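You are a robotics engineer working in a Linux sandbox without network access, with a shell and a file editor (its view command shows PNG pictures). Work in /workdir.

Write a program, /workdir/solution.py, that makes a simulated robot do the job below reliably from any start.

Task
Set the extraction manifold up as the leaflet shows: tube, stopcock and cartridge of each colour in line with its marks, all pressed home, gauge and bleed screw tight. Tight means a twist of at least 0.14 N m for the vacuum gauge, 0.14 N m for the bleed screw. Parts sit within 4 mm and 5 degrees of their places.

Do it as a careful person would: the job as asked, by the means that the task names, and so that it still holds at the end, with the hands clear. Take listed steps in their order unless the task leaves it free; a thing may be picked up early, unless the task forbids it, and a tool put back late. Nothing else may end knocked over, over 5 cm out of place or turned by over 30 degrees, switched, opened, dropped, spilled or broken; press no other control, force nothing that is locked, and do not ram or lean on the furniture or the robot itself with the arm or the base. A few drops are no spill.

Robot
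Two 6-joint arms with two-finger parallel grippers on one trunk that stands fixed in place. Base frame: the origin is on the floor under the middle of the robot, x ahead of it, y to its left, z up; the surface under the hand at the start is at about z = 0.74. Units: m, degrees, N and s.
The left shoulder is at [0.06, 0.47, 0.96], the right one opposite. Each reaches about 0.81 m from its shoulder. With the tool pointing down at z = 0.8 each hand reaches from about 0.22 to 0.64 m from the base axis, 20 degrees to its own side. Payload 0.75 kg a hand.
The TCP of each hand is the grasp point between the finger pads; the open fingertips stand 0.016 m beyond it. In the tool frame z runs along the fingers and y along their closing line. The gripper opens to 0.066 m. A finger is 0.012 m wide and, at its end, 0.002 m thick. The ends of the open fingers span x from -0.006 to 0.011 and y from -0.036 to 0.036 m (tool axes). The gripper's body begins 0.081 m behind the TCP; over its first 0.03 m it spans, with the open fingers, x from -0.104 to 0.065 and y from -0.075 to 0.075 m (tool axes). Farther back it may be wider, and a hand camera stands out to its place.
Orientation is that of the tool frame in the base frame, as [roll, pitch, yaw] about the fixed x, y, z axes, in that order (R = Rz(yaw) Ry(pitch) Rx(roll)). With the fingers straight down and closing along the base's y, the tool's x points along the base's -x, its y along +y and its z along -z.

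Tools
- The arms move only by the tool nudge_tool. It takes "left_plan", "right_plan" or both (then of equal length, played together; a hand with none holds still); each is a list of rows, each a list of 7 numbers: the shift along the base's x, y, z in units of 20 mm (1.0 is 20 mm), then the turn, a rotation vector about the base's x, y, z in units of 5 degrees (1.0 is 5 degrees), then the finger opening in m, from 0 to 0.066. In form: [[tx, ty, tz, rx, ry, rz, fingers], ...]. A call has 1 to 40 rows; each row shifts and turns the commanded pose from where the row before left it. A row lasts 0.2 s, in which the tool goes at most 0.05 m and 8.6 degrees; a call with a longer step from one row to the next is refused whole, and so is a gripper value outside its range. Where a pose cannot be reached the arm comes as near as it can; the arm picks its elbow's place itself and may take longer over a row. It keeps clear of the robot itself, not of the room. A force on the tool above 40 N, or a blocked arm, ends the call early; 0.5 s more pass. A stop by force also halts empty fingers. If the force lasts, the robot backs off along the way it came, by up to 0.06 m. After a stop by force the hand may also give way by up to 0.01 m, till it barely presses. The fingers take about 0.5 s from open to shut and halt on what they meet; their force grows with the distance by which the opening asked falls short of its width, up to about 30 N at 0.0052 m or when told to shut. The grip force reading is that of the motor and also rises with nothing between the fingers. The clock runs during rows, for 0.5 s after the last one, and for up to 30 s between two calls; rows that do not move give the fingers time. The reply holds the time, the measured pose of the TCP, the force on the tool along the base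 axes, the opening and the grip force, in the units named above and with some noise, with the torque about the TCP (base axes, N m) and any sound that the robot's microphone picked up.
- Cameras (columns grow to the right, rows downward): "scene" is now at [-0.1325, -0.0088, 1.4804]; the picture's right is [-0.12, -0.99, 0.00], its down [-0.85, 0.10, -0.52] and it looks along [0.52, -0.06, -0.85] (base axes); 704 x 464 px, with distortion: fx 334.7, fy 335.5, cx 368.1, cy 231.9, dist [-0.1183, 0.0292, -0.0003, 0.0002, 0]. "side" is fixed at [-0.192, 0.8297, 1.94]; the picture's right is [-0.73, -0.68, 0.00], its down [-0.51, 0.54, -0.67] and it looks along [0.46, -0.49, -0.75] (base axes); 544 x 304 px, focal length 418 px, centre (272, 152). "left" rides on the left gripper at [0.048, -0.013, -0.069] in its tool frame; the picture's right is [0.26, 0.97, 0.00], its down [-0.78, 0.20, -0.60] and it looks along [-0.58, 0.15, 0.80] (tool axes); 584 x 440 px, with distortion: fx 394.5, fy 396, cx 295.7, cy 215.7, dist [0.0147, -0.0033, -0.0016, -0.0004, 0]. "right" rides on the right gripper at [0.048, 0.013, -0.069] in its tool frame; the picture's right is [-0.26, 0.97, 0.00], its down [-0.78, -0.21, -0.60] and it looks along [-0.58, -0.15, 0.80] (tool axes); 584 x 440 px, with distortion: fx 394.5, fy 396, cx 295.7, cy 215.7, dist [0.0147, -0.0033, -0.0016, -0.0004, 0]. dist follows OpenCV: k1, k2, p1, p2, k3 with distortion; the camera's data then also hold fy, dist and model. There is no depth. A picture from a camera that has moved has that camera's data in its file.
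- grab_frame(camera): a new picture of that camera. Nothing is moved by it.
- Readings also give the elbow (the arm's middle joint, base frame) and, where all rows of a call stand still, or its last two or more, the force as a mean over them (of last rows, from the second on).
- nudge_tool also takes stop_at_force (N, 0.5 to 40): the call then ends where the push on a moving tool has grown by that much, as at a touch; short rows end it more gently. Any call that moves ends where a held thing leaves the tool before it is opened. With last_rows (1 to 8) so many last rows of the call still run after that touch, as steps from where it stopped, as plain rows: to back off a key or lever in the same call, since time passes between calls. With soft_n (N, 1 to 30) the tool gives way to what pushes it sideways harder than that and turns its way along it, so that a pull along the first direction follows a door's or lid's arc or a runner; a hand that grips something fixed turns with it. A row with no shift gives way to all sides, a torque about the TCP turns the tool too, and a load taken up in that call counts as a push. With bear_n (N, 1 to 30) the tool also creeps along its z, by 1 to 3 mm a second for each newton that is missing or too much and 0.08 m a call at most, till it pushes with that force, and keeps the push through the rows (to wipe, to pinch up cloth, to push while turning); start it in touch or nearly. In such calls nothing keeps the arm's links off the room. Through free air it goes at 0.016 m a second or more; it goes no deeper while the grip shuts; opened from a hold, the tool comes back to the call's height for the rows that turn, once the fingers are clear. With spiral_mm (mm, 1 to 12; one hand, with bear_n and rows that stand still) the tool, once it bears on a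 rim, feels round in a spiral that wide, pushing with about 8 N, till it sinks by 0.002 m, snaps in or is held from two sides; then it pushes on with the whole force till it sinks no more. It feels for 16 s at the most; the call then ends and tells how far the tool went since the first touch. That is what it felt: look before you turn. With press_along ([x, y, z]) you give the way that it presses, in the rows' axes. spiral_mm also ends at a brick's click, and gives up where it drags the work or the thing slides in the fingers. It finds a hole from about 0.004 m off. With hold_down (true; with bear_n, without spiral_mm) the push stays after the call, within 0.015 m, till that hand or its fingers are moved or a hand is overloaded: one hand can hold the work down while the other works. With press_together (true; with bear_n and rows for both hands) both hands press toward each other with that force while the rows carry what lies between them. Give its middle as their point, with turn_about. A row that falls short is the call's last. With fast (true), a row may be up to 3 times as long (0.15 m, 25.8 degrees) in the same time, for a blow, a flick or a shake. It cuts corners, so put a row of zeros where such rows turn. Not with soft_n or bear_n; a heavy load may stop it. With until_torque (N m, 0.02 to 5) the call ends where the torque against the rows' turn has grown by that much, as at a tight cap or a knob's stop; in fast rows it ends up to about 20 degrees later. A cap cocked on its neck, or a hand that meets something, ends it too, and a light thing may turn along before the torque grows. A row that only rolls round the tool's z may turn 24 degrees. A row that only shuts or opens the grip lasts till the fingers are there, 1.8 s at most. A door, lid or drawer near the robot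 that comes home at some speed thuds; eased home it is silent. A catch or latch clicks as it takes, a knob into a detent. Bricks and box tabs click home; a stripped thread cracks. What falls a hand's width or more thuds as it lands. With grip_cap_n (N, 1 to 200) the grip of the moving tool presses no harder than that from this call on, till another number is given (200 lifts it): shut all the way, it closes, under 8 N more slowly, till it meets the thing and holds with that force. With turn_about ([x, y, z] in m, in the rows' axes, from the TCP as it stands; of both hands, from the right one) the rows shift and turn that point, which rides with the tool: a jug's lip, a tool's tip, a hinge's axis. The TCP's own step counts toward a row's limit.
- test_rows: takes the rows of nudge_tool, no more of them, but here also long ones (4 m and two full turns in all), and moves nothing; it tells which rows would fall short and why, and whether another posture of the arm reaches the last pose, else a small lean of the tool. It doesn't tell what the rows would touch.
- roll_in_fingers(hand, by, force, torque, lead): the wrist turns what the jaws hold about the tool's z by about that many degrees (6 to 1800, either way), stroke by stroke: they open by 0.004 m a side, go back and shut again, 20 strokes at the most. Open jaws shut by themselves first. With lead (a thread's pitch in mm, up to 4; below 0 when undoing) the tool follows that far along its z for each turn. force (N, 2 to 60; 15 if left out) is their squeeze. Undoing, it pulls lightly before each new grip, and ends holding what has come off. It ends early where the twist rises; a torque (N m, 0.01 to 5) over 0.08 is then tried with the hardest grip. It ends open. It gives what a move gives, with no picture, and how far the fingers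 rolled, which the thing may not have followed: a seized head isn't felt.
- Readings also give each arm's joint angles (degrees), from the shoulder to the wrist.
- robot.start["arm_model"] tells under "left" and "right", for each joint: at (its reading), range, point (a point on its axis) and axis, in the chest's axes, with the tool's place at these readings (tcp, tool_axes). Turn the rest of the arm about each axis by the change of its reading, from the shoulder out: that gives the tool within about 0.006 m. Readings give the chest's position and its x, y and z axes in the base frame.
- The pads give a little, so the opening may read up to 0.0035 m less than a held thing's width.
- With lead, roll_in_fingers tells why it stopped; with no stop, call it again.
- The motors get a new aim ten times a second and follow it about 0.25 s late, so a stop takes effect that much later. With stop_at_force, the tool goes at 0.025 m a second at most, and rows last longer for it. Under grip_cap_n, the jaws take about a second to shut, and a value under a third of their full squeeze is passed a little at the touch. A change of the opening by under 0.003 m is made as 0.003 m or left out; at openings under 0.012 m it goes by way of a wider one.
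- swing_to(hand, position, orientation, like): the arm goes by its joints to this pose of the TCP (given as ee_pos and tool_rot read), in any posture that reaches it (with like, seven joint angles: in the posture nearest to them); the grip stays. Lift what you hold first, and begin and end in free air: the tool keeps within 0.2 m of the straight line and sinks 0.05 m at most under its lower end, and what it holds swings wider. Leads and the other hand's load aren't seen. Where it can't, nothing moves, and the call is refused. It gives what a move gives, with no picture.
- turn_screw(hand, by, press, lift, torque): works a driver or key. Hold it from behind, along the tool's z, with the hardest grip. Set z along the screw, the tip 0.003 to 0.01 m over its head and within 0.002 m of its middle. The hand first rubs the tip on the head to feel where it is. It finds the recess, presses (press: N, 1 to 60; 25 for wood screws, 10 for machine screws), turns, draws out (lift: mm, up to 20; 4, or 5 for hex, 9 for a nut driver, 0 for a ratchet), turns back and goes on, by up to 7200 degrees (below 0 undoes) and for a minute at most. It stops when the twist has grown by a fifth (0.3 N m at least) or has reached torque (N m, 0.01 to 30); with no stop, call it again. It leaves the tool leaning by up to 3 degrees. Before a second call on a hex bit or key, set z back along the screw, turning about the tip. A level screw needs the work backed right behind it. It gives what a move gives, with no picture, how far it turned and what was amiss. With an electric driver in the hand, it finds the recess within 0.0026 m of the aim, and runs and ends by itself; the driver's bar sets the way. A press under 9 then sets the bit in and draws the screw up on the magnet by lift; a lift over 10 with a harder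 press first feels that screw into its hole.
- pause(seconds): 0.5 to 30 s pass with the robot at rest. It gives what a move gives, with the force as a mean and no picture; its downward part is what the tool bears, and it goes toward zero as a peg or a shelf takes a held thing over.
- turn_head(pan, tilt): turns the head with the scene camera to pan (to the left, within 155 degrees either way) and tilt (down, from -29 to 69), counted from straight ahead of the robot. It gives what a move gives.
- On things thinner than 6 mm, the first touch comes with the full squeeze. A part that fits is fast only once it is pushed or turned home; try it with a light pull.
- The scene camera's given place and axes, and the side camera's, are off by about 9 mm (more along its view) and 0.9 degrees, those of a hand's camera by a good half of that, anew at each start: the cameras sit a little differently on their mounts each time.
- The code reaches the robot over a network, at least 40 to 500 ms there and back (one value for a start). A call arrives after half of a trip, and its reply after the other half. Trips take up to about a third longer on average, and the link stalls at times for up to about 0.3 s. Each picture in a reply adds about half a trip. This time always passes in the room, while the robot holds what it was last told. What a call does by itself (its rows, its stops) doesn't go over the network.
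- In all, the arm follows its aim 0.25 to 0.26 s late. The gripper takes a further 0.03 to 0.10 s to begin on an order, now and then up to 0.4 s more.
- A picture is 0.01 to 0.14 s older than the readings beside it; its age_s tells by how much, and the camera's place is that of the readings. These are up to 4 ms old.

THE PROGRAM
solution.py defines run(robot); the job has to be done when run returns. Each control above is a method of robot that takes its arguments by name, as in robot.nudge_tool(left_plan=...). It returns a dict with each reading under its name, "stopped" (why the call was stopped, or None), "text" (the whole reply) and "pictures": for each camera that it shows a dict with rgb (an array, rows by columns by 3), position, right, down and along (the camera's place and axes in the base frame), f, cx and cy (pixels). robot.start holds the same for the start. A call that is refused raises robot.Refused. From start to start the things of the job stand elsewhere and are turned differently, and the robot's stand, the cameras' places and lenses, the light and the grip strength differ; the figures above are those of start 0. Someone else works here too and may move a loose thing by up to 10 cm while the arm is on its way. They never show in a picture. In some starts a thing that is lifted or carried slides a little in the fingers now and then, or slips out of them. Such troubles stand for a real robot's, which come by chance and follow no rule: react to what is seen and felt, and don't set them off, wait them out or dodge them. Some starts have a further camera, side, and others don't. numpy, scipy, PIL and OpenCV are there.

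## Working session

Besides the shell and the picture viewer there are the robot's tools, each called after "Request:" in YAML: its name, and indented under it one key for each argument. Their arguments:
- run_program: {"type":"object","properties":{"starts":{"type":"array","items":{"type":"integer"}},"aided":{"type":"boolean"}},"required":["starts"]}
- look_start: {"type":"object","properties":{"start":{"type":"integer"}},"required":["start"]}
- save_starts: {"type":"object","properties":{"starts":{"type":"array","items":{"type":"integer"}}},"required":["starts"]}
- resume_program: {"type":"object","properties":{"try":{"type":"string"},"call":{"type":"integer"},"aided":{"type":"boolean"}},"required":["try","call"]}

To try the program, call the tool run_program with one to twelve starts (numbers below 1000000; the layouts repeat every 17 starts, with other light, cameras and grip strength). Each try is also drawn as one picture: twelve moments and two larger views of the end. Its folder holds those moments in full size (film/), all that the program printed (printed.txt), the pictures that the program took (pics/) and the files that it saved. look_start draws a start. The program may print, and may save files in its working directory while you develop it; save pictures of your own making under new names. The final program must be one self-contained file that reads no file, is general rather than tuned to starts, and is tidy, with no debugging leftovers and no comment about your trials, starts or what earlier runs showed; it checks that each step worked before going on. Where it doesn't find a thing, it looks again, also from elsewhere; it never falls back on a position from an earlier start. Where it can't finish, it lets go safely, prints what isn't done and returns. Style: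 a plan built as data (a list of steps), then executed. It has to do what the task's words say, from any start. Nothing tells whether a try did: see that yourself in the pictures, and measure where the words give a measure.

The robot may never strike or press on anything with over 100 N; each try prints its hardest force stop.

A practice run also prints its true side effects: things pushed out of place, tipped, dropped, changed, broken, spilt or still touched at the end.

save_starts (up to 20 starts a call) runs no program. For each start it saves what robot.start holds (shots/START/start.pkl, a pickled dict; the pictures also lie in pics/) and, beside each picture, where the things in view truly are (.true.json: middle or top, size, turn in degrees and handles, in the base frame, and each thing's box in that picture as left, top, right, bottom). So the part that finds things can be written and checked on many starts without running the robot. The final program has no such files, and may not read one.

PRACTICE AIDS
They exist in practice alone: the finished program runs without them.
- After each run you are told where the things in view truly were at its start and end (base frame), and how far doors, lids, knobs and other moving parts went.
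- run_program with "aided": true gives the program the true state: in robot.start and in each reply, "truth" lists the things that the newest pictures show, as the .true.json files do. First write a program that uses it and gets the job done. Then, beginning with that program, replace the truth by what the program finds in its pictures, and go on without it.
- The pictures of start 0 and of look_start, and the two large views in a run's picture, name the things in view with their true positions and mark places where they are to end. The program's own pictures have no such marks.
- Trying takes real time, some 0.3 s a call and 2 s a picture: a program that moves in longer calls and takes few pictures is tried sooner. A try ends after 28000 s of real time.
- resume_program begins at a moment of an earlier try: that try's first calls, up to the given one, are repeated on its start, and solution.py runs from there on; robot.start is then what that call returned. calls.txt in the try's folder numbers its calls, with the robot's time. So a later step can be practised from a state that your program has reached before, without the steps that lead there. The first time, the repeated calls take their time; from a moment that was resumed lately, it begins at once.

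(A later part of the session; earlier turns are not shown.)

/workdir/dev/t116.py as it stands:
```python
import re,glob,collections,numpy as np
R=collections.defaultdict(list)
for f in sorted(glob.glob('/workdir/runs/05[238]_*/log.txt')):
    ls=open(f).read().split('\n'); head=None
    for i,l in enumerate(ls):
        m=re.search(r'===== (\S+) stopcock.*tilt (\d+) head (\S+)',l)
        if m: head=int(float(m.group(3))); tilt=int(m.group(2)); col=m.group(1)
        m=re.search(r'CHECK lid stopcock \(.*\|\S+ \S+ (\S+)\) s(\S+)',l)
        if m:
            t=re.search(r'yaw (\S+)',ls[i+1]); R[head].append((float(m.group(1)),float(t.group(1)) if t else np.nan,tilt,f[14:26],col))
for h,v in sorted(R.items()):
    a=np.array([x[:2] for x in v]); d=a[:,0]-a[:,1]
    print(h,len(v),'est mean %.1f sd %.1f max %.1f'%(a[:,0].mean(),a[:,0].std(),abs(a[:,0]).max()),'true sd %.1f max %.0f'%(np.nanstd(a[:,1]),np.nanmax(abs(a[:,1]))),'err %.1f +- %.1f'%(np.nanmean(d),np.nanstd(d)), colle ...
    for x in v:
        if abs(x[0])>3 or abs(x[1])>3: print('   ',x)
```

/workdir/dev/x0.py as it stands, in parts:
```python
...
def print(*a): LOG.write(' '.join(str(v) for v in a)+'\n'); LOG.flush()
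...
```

View /tmp/a.png

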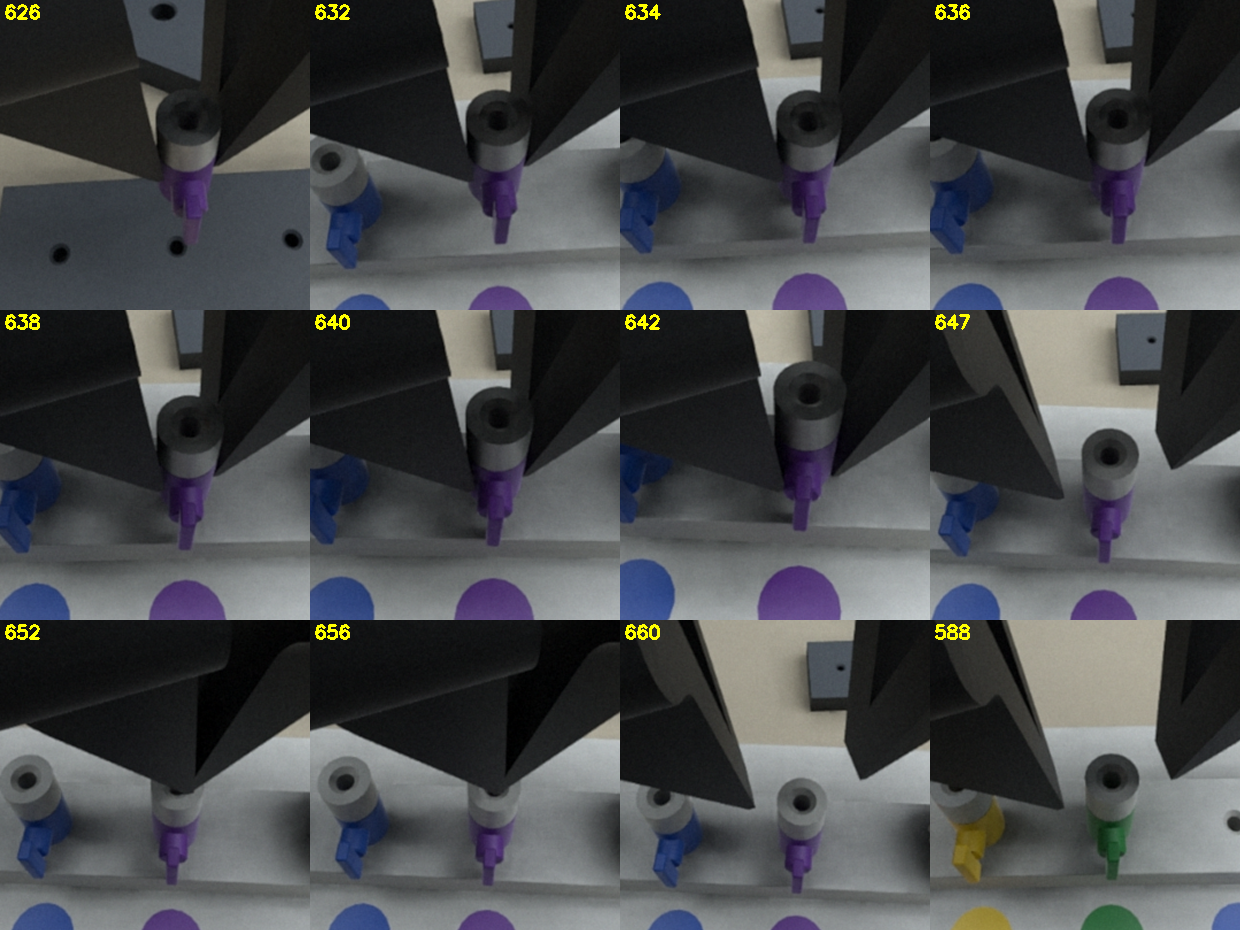

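```bash
cd /workdir/dev; python - <<'E'
import cv2,numpy as np
out=[]
for n in (513,515,518,520,522,524,526,528,530,532,537,561):
    im=cv2.imread('/workdir/runs/061_start139/pics/%d_right.png'%n)[::-1,::-1]
    im=(255*(im/255)**0.75).astype('uint8')
    c=np.ascontiguousarray(cv2.resize(im[190:430,190:430],None,fx=1.3,fy=1.3,interpolation=cv2.INTER_CUBIC)); cv2.putText(c,str(n),(4,18),0,.6,(0,255,255),2); out.append(c)
cv2.imwrite('/tmp/a.png',np.vstack([np.hstack(out[i:i+4]) for i in (0,4,8)]))
E
python - <<'E'
import glob,re,os
d='/workdir/runs/061_start139'
calls=[l.split() for l in open(d+'/calls.txt')]; g=[c for c in calls if c[-1]=='grab_frame']
fs=sorted([f for f in os.listdir(d+'/pics') if f.endswith('png') and not f.startswith('000')],key=lambda f:int(f.split('_')[0]))
print([(f[:3],c[0]) for f,c in zip(fs,g) if 490<int(f.split('_')[0])<565])
E
python t116.py; grep -n "stopcock" -A12 p4_things.py | sed -n 1,50p
```

```text
[('491', '441'), ('497', '447'), ('508', '457'), ('511', '460'), ('513', '462'), ('515', '464'), ('518', '467'), ('520', '469'), ('522', '471'), ('524', '473'), ('526', '475'), ('528', '477'), ('530', '479'), ('532', '481'), ('537', '486'), ('540', '489'), ('542', '491'), ('544', '493'), ('548', '496'), ('550', '498'), ('552', '500'), ('554', '502'), ('556', '504'), ('561', '509'), ('564', '512')]
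-90 2 est mean 0.0 sd 0.0 max 0.0 true sd 0.0 max 1 err -1.0 +- 0.0 Counter({28: 1, 20: 1})
78 9 est mean 0.6 sd 0.8 max 1.5 true sd 0.9 max 2 err -0.1 +- 0.5 Counter({0: 9})
90 33 est mean 0.1 sd 0.7 max 1.9 true sd 0.7 max 2 err -0.5 +- 0.4 Counter({0: 20, 10: 6, 20: 4, 42: 2, 35: 1})
102 69 est mean -0.4 sd 0.7 max 1.9 true sd 0.7 max 2 err -0.1 +- 0.7 Counter({0: 37, 10: 23, 20: 8, 28: 1})
115 24 est mean 0.8 sd 1.1 max 4.2 true sd 1.4 max 4 err 0.4 +- 0.6 Counter({10: 13, 20: 10, 28: 1})
    (4.2, 4.0, 28, '052_start73/', 'red')
    (3.0, 4.0, 10, '053_start101', 'yellow')
9:SEATS = {"tube": 4, "gauge": THREAD_START, "bleed screw": THREAD_START, "stopcock": 42, "cartridge": 70}
10:BANDS = {"tube": 62, "cartridge": 59, "stopcock": 17}
11-TANK_FLOOR, TANK_RIM, LID_LEGS, LID_TOP, CARRIER_TOP = 6, 95, 28, 50, 51
12-STACKING = {"tank": 0.0, "carrier": TANK_FLOOR * MM, "lid": (TANK_RIM - LID_LEGS) * MM}
13-
14-
15-def seat_at(x, z, yaw=0):
16-    return planar(x * MM, 0, yaw, z * MM)
17-
18-
19-def seat_of(part, seat):
20:    """The inverse of seat_at; only a stopcock has a direction."""
21:    return seat[0, 3] / MM, seat[2, 3] / MM, yaw_of(seat) * (part.kind == "stopcock")
22-
23-
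24-def seat_for(part):
25-    """Where a part belongs, on the carrier or on the lid."""
26-    x = (COLOURS.index(part.colour) - 2) * PORT_PITCH if part.kind in BANDS else THREAD_X * (1 - 2 * (part == GAUGE))
27-    return seat_at(x, SEATS[part.kind])
28-
29-
30-def part_solids(part, x=0, z=0, yaw=0):
31-    """The solids of a small part whose lowest point is at x, z. What stands high on the lid is no guide
32-    to the lid's pose."""
33-    def ring(diameter, bottom, top, look, trust=1.0):
34:        return Cylinder(x, 0, diameter, z + bottom, z + top, look, trust * (z <= SEATS["stopcock"]))
35-
36-    if part.kind == "tube":
37-        return [ring(15, 2, 8, "clear", 0), ring(16, 8, 50, "clear", 0.5), ring(16, 50, 73.5, part.colour),
38-                ring(16, 73.5, 75, "clear", 0.2)]
39-    if part.kind == "cartridge":
40-        return [ring(4, 0, 10, "clear", 0.3), ring(16, 12, 46, "clear", 0.5), ring(16, 46, 72, part.colour),
41-                ring(20, 72.5, 74, "clear", 0.2)]
42:    if part.kind == "stopcock":
43-        handle = [box(2.8, (-14.6, -10.7), (10.4, 25.5), part.colour), box(6, (-10.7, 0), (15, 21), part.colour, 0)]
44-        return [ring(4, 0, 8, "white", 0.3), ring(12, 8, 26, part.colour), ring(12, 26, 36, "white"),
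45-                *[Hull(apply(seat_at(x, z, yaw), s.corners) / MM, s.look, s.trust) for s in handle]]
46-    stem = [ring(8, 0, 8, "brass", 0), ring(13, 8, 17, "brass", 0)]
47-    if part.kind == "gauge":
48-        return stem + [ring(40, 17, 34, "black"), ring(37.5, 34, 35, "black"), ring(35.8, 35, 35, "white")]
49-    return stem + [ring(25.6, 17, 28.3, "brass"), ring(24.6, 28.3, 29, "brass")]
50-
51-
52-class Thing:
53-    """Something that stands on the bench, with the small parts that it holds."""
54-
--
190:RACKS = {"tube": (190, 44, 30, 4, 17.5), "cartridge": (190, 44, 34, 4, 17.5), "stopcock": (190, 48, 16, 8, 5),
191-         "screw": (130, 56, 18, 10, 11.5)}
192-
```

View /tmp/a.png

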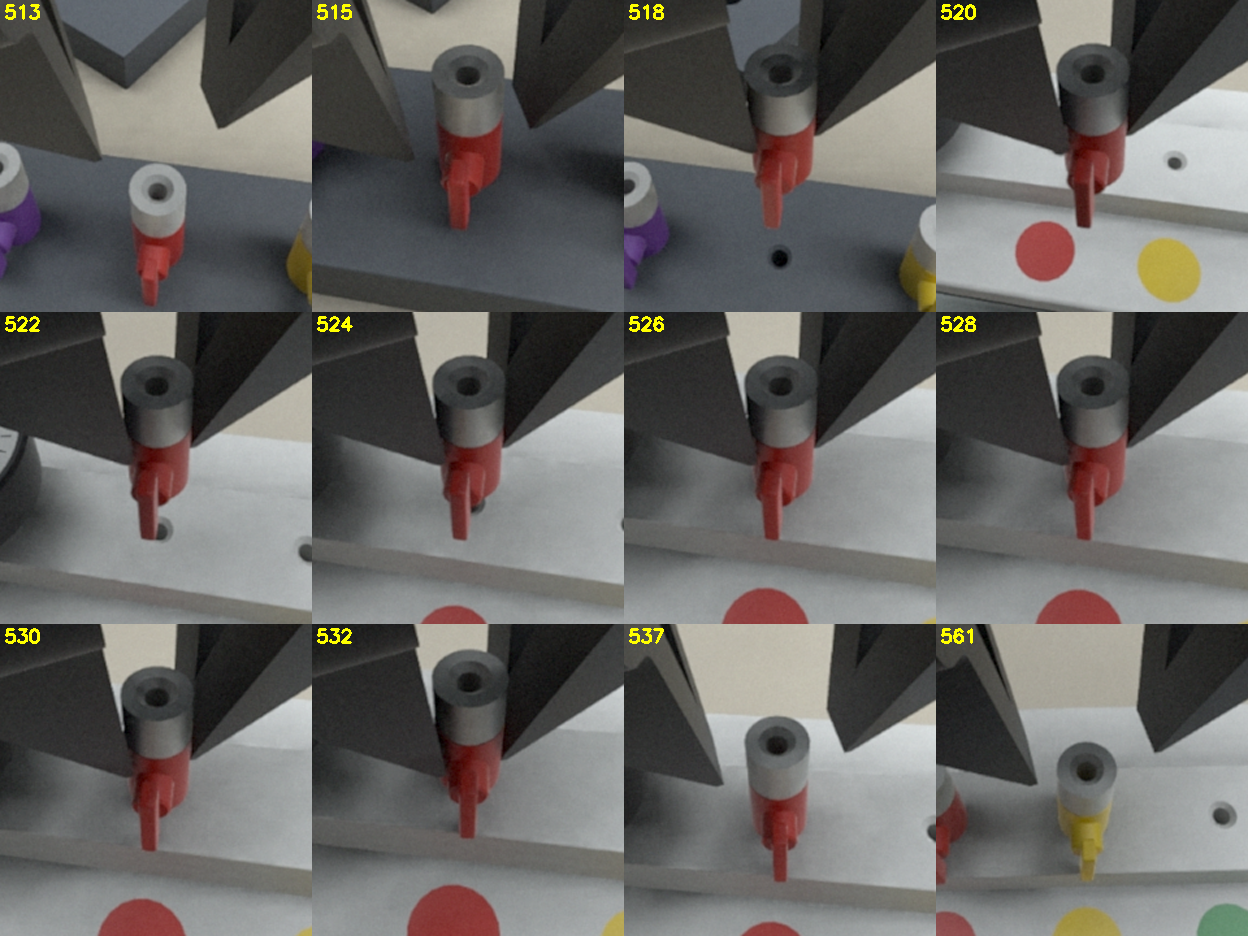

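```bash
cd /workdir/dev; wc -l p*.py; cat p3_vision.py
```

```text
   510 p10_fitter.py
   303 p11_crew.py
   254 p12_strays.py
    10 p13_run.py
   107 p1_base.py
   170 p2_solids.py
   310 p3_vision.py
   205 p4_things.py
   228 p5_arm.py
   139 p6_bench.py
   278 p7_hand.py
   105 p8_racks.py
   274 p9_plan.py
    13 plot.py
    12 pm.py
  2918 total
# ----------------------------------------------------------------------------------------------
# Pictures, and fitting models to them
# ----------------------------------------------------------------------------------------------

def tones(colours):
    """Brightness, green against red and blue against green, as logarithms."""
    logs = np.log(np.maximum(colours, 0) + 0.08)
    return np.stack([np.log(np.maximum(colours.mean(-1), 0) + 0.08),
                     logs[..., 1] - logs[..., 0], logs[..., 2] - logs[..., 1]], -1)


def hues(shades):
    """How far tones lie toward each of the five colours, as cosines, and how far they are from grey."""
    casts, pure = [t[..., 1:] - tones(np.array(LOOKS["white"][:3]))[1:] / 2
                   for t in (shades, tones(np.array([LOOKS[name][:3] for name in COLOURS])))]
    return unit(casts) @ unit(pure).T, np.linalg.norm(casts, axis=-1)


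def bench_colour(pixels):
    """The commonest warm, bright colour among the pixels."""
    pixels = pixels.reshape(-1, 3)
    level = pixels.mean(1)
    pixels = pixels[(level > 0.55 * np.percentile(level, 90)) & (pixels.max(1) < 252)] + 1
    casts = np.log(pixels[:, 1:] / pixels[:, :2])
    counts, reds, blues = np.histogram2d(*casts.T, bins=100, range=[(-0.6, 0.4)] * 2)
    counts = cv2.GaussianBlur(counts, (0, 0), 1.2)
    peaks = np.argwhere((counts == cv2.dilate(counts, np.ones((5, 5)))) & (counts > 0.25 * counts.max()))
    red, blue = peaks[np.argmin(peaks.sum(1))]
    near = np.hypot(casts[:, 0] - reds[red] - 0.005, casts[:, 1] - blues[blue] - 0.005) < 0.03
    return np.median(pixels[near], 0)


class Picture:
    """A picture with its lens and the camera's pose; colours are multiples of the bench's."""

    def __init__(self, data, frame=None, bench=None):
        axes = np.column_stack([data["right"], data["down"], data["along"]])
        self.frame = pose(data["position"], Rotation.from_matrix(axes).as_matrix()) if frame is None else frame
        self.focal = np.array([data["f"], data.get("fy", data["f"])])
        self.centre = np.array([data["cx"], data["cy"]])
        self.distortion = np.array(data.get("dist", np.zeros(5)), float)
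        rgb = np.asarray(data["rgb"], np.float32)
        self.size = np.array(rgb.shape[1::-1])
        small = cv2.blur(rgb, (3, 3))[::3, ::3].reshape(-1, 3)
        self.bench = bench_colour(small) if bench is None else bench
        ratios = small / self.bench
        bare = (np.abs(tones(ratios)[:, 1:]).max(1) < 0.035) & (ratios.mean(1) > 0.5)
        level = np.median(ratios[bare]) if bare.mean() > 0.04 else np.percentile(ratios.mean(1), 90) / 1.1
        self.colours = (rgb / (self.bench * level)).astype(np.float32)

    @property
    def eye(self):
        return self.frame[:3, 3]

    def project(self, points):
        """Pixels of points; those behind or far beside the camera land far outside the picture."""
        seen = (points - self.eye) @ self.frame[:3, :3]
        depth = np.maximum(seen[..., 2], 1e-6)
        x, y = np.clip(seen[..., 0] / depth, -9, 9), np.clip(seen[..., 1] / depth, -9, 9)
        k1, k2, p1, p2, k3 = self.distortion
        square = np.minimum(x * x + y * y, 2.5)
        radial = 1 + square * (k1 + square * (k2 + square * k3))
        bent = np.stack([x * radial + 2 * p1 * x * y + p2 * (square + 2 * x * x),
                         y * radial + 2 * p2 * x * y + p1 * (square + 2 * y * y)], -1)
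        return bent * self.focal + self.centre - 0.5

    def rays(self, pixels):
        lens = np.array([[self.focal[0], 0, self.centre[0]], [0, self.focal[1], self.centre[1]], [0, 0, 1]])
        flat = cv2.undistortPoints(np.asarray(pixels, float).reshape(-1, 1, 2) + 0.5, lens, self.distortion)
        return unit(np.column_stack([flat[:, 0], np.ones(len(flat))])) @ self.frame[:3, :3].T

    def shows(self, pixels, margin=0):
        return ((pixels > margin) & (pixels < self.size - 1 - margin)).all(-1)

    def sample(self, pixels, image=None):
        pixels = pixels.astype(np.float32)
        return cv2.remap(self.colours if image is None else image, pixels[..., 0], pixels[..., 1],
                         cv2.INTER_LINEAR, borderMode=cv2.BORDER_REPLICATE)


class Matches:
    """The edges of a model that should show in a picture, and where they are found in it."""

    def __init__(self, picture, model, frame, others, search):
        self.picture = picture
        points, tangents, trust, glass = model.edges(apply(inverse(frame), picture.eye))
        placed = apply(frame, points)
        pixels = picture.project(placed)
        along = picture.project(placed + tangents @ frame[:3, :3].T * MM) - pixels
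        scale = np.linalg.norm(along, axis=1)
        stride = np.ceil(4.0 / (scale * EDGE_SPACING / MM + 1e-6)).clip(1, 99).astype(int)
        index = np.flatnonzero(picture.shows(pixels, 5) & (np.arange(len(points)) % stride == 0))
        self.count = 0
        if len(index):
            index, sides = self._showing(index, placed, pixels, unit(along), glass, [(model, frame)] + others)
            self.count = len(index)
        self.index, self.points, self.trust = index, points[index], trust[index]
        self.normals = unit(along[index]) @ np.array([[0.0, 1.0], [-1.0, 0.0]])
        self.pixels = pixels[index]
        self.shifts = self.steps = np.zeros((0, 2 * search + 1))
        if self.count:
            self.shifts, self.steps = self._search(sides, glass[index], search)

    def _showing(self, index, placed, pixels, along, glass, scene):
        """Keeps the edge points that are in sight and have a clear, lone step of colour."""
        picture = self.picture
        away = placed[index] - picture.eye
        reach = np.linalg.norm(away, axis=1)
        index = index[trace(scene, picture.eye, away / reach[:, None], reach)[1] > 0.4]
        if not len(index):
            return index, None
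        normals = along[index] @ np.array([[0.0, 1.0], [-1.0, 0.0]])
        probes = pixels[index, None] + np.array([-2.2, -0.5, 0.5, 2.2])[:, None] * normals[:, None]
        sides = tones(trace(scene, picture.eye, picture.rays(probes))).reshape(-1, 4, 3)
        weights = np.array([1.0, 4.0, 3.0])
        step = np.linalg.norm((sides[:, 2] - sides[:, 1]) * weights, axis=1)
        clutter = sum(np.linalg.norm((sides[:, a] - sides[:, b]) * weights, axis=1) for a, b in ((0, 1), (2, 3)))
        keep = (step > np.where(glass[index], 0.08, 0.12)) & (clutter < 0.4 * step)
        return index[keep], sides[keep, 1:3]

    def _search(self, sides, glass, search):
        """The steps of colour along each normal: where they lie, and how like the expected one they are."""
        offsets = np.arange(-search - 4, search + 5)
        along = self.normals @ np.array([[0.0, 1.0], [-1.0, 0.0]])
        line = self.pixels[:, None] + offsets[:, None] * self.normals[:, None]
        spread = np.where(glass, 2.0, 1.0)[:, None, None] * along[:, None]
        profile = np.mean([self.picture.sample(line + k * spread) for k in (-1.5, -0.5, 0.5, 1.5)], 0)
        profile = cv2.sepFilter2D(profile, -1, np.array([0.25, 0.5, 0.25]), np.ones(1))
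        shades, expected = tones(profile), sides[:, 1] - sides[:, 0]
        tint = cv2.sepFilter2D(shades[..., 1], -1, np.array([-1.0, -1.0, 0, 1.0, 1.0]), np.ones(1))
        strength = np.where(glass[:, None], (tint * np.sign(expected[:, 1:2]))[:, 1:-1],
                            np.linalg.norm(profile[:, 2:] - profile[:, :-2], axis=2))[:, 2:-2]
        before, peak, after = strength[:, :-2], strength[:, 1:-1], strength[:, 2:]
        left, right = shades[:, 2:-6], shades[:, 6:-2]
        size = np.linalg.norm(expected[:, 1:], axis=1, keepdims=True)
        grain = 0.02 * (np.exp(-sides[..., 0].min(1, keepdims=True)) - 0.8)
        slack = np.column_stack([0.22 + 0.4 * np.abs(expected[:, 0]),
                                 0.02 + 0.4 * size + grain, 0.03 + 0.4 * size + grain])
        cost = (((right - left - 0.85 * expected[:, None]) / slack[:, None]) ** 2).sum(2)
        for seen, side in ((left, sides[:, 0]), (right, sides[:, 1])):
            vivid = np.linalg.norm(side[:, 1:], axis=1, keepdims=True)
            slack = np.array([0.6, 0.05, 0.07]) + np.array([0, 0.45, 0.45]) * (vivid + 0.3 * size + 2 * grain)
            cost += np.minimum((((seen - side[:, None]) / slack[:, None]) ** 2).sum(2), 5)
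        faint = np.where(glass, 0.03, 0.05)[:, None]
        quality = np.exp(-cost / 6) * np.maximum(peak, 0) ** 2 / (peak ** 2 + faint ** 2)
        quality *= (peak >= before) & (peak > after)
        within = (0.5 * (after - before) / np.maximum(2 * peak - before - after, 1e-6)).clip(-0.5, 0.5)
        return offsets[4:-4] + within, quality

    def predict(self, frame):
        """How many pixels each edge shifts along its normal if the model stands at frame."""
        return ((self.picture.project(apply(frame, self.points)) - self.pixels) * self.normals).sum(1)


class Fit:
    """The pose of a model that best explains the edges in a picture with other things in it.

    The pose may leave the guess by about slack = (mm along x, y, z, degrees about x, y, z), about the
    pivot and in the room's axes or in given ones of the model. Edges are searched for within fewer and
    fewer pixels.
    """

    def __init__(self, picture, model, others, guess, slack, pivot=(0, 0, 0), searches=(24, 8, 4), axes=None):
        self.guess, self.pivot = guess, np.asarray(pivot, float)
        axes = guess[:3, :3].T if axes is None else axes
        root = np.kron(np.eye(2), axes) / np.r_[np.array(slack[:3]) * MM, np.radians(slack[3:])]
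        self.stiffness = root @ root.T
        self.change = np.zeros(6)
        for search in searches:
            self.matches = Matches(picture, model, self.frame, others, search)
            if search > 6 and self.matches.steps.any():
                self._vote(search)
            for tolerance in np.geomspace(1.0 + search / 6, 0.7 + search / 16, 4):
                self._improve(tolerance)
        self._judge()

    def moved(self, change):
        rotation = turn(change[3:])
        return self.guess @ pose(self.pivot + change[:3] - rotation @ self.pivot, rotation)

    @property
    def frame(self):
        return self.moved(self.change)

    def _linearise(self):
        shifts = self.matches.predict(self.frame)
        moved = [self.matches.predict(self.moved(self.change + 1e-6 * axis)) for axis in np.eye(6)]
        return shifts, (np.column_stack(moved) - shifts[:, None]) / 1e-6

    def _nearest(self, shifts, tolerance):
        """For each edge, how far the likeliest step lies from it, and how good that step is."""
        errors = shifts[:, None] - self.matches.shifts
        best = np.argmax(self.matches.steps / (1 + (errors / (2 * tolerance)) ** 2), 1)[:, None]
        return np.take_along_axis(errors, best, 1)[:, 0], np.take_along_axis(self.matches.steps, best, 1)[:, 0]

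    def _vote(self, search):
        """Draws poses from handfuls of steps and takes the one that the most telling edges agree with."""
        slopes, steps, trust = self._linearise()[1], self.matches.steps, self.matches.trust
        spread = np.linalg.inv(slopes.T @ (slopes * trust[:, None]) / 4 + self.stiffness)
        say = np.sqrt(((slopes @ spread) * slopes).sum(1)) * trust
        chances = (steps ** 2 * say[:, None]).ravel()
        drawn = np.random.default_rng(0).choice(chances.size, (1500, 8), p=chances / chances.sum())
        chosen, shifts = slopes[drawn // steps.shape[1]], self.matches.shifts.ravel()[drawn][..., None]
        across = chosen.transpose(0, 2, 1) / 2
        changes = np.linalg.solve(across @ chosen + self.stiffness,
                                  across @ shifts - (self.stiffness @ self.change)[:, None])[..., 0]
        changes[0] = 0
        width = 0.8 + search / 16
        near = cv2.GaussianBlur(steps, (0, 0), width, sigmaY=0.01, borderType=cv2.BORDER_CONSTANT) * 2.5 * width
        near = np.pad(np.minimum(near, steps.max(1, keepdims=True)), ((0, 0), (1, 1)))
        columns = np.rint(changes @ slopes.T).astype(int).clip(-search - 1, search + 1) + search + 1
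        strain = (((self.change + changes) @ self.stiffness) * (self.change + changes)).sum(1)
        votes = near[np.arange(len(say)), columns] @ say / say.sum()
        self.change = self.change + changes[np.argmax(votes - 0.004 * strain)]

    def _improve(self, tolerance):
        shifts, slopes = self._linearise()
        errors, quality = self._nearest(shifts, tolerance)
        weights = quality * self.matches.trust / (1 + (errors / tolerance) ** 2) ** 2 / (2 * tolerance) ** 2
        self.information = slopes.T @ (slopes * weights[:, None]) + self.stiffness
        self.change = self.change - np.linalg.solve(
            self.information, slopes.T @ (weights * errors) + self.stiffness @ self.change)

    def _judge(self):
        """support is the share of the expected edges that are where the model puts them, weakest the
        same for the direction with the least of it, and doubt how far the pivot may be off."""
        shifts, slopes = self._linearise()
        errors, quality = self._nearest(shifts, 1.0)
        trust = self.matches.trust
        agreed = trust * (np.abs(errors) < 1.5) * (quality > 0.12)
        expected, found = [slopes.T @ (slopes * share[:, None]) / 20 + self.stiffness for share in (trust, agreed)]
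        self.support = agreed.sum() / (trust.sum() + 5)
        self.weakest = min(np.linalg.eigvals(np.linalg.solve(expected, found)).real.min(), self.support)
        self.doubt = np.sqrt(np.trace(np.linalg.inv(self.information)[:3, :3]))


def miscoloured(picture, model, frame, others):
    """Whether most of a model's marks show another colour than their own."""
    marks = apply(frame, model.marks)
    marks = marks[picture.shows(picture.project(marks), 5)]
    if not len(marks):
        return False
    (seen, vivid), (due, in_sight) = [hues(tones(colours)) for colours in (
        picture.sample(picture.project(marks)[None], cv2.blur(picture.colours, (3, 3)))[0],
        trace([(model, frame)] + others, picture.eye, unit(marks - picture.eye)))]
    same = (seen.argmax(1) == due.argmax(1))[(vivid > 0.25) & (in_sight > 0.3)]
    return (~same).sum() > same.sum()


def ramp(values, start, end):
    return np.clip((values - start) / (end - start), 0, 1)


def kinds_in(picture):
    """For each kind of surface, how much each pixel looks like it (0 to 1)."""
    shades = tones(cv2.GaussianBlur(picture.colours, (0, 0), 0.7))
    level, green, blue = np.exp(shades[..., 0]) - 0.08, shades[..., 1], shades[..., 2]
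    toward, cast = hues(shades)
    vivid = ramp(cast, 0.15, 0.45) * ramp(level, 0.16, 0.26)
    kinds = {name: vivid * ramp(toward[..., index], 0.72, 0.9) for index, name in enumerate(COLOURS)}
    kinds["vivid"] = np.max([kinds[name] for name in COLOURS], 0)
    kinds["dark"] = ramp(level, 0.7, 0.5) * (1 - vivid)
    kinds["white"] = ramp(blue, 0.04, 0.09) * ramp(level, 0.75, 0.95) * (1 - vivid)
    kinds["tinted"] = ramp(green, 0.012, 0.04) * ramp(level, 0.6, 0.75) * ramp(blue - green, 0.04, 0.01) * (1 - vivid)
    kinds["bench"] = ramp(green, 0.04, 0.02) * ramp(blue, 0.08, 0.04) * ramp(level, 0.55, 0.7) * (1 - vivid)
    return {name: image.astype(np.float32) for name, image in kinds.items()}


def search_bench(picture, kinds, probes, centre, reach, yaws, cell, wanted=3, base=BENCH):
    """The likeliest poses, with scores, of a thing that stands within reach = (x, y) of the centre.

    Probes are (x, y, z in mm, kind of surface, weight) in the thing's own axes.
    """
    margin = int(np.ceil(max(np.hypot(p[0], p[1]) for p in probes) * MM / cell)) + 1
    counts = [int(r / cell) for r in reach]
    xs, ys = [c + np.arange(-n - margin, n + margin + 1) * cell for c, n in zip(centre, counts)]
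    grid = np.stack(np.meshgrid(xs, ys, indexing="ij"), -1)
    layers = {}
    for height in {p[2] for p in probes}:
        pixels = picture.project(np.dstack([grid, np.full(grid.shape[:2], base + height * MM)]))
        for kind in {p[3] for p in probes if p[2] == height}:
            layers[height, kind] = picture.sample(pixels, kinds[kind]) * picture.shows(pixels)
    scores = np.zeros((len(yaws), 2 * counts[0] + 1, 2 * counts[1] + 1), np.float32)
    offsets = np.array([p[:3] for p in probes]) * MM
    for score, yaw in zip(scores, yaws):
        for (i, j, _), probe in zip(np.rint(apply(planar(0, 0, yaw), offsets) / cell).astype(int) + margin, probes):
            score += probe[4] * layers[probe[2], probe[3]][i:i + score.shape[0], j:j + score.shape[1]]
    scores /= sum(p[4] for p in probes if p[4] > 0)
    best = scores.max(0)
    found = []
    for _ in range(wanted):
        i, j = np.unravel_index(best.argmax(), best.shape)
        found.append((best[i, j], planar(xs[i + margin], ys[j + margin], yaws[scores[:, i, j].argmax()], base)))
        cv2.circle(best, (int(j), int(i)), int(0.025 / cell), -9, -1)
    return found


def fingers(opening):
    """Both fingers in the tool's axes."""
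    solids = []
    for side in (1, -1):
        inner = opening / MM / 2 - 0.1
        tip = [(x, side * (inner + y), 16) for x in (-1.5, 8.5) for y in (0, 1.7)]
        knee = [(x, side * (inner + y), -29) for x in (-17.6, 17.6) for y in (4.45, 21.3)]
        root = [(x, side * (inner + y), z) for x, z in ((-19, -29), (19, -27), (30, -37), (30, -60), (-28, -60))
                for y in (4, 26)]
        solids += [Hull(tip + knee, "finger"), Hull(root, "finger", 0)]
    return Model(solids)
```

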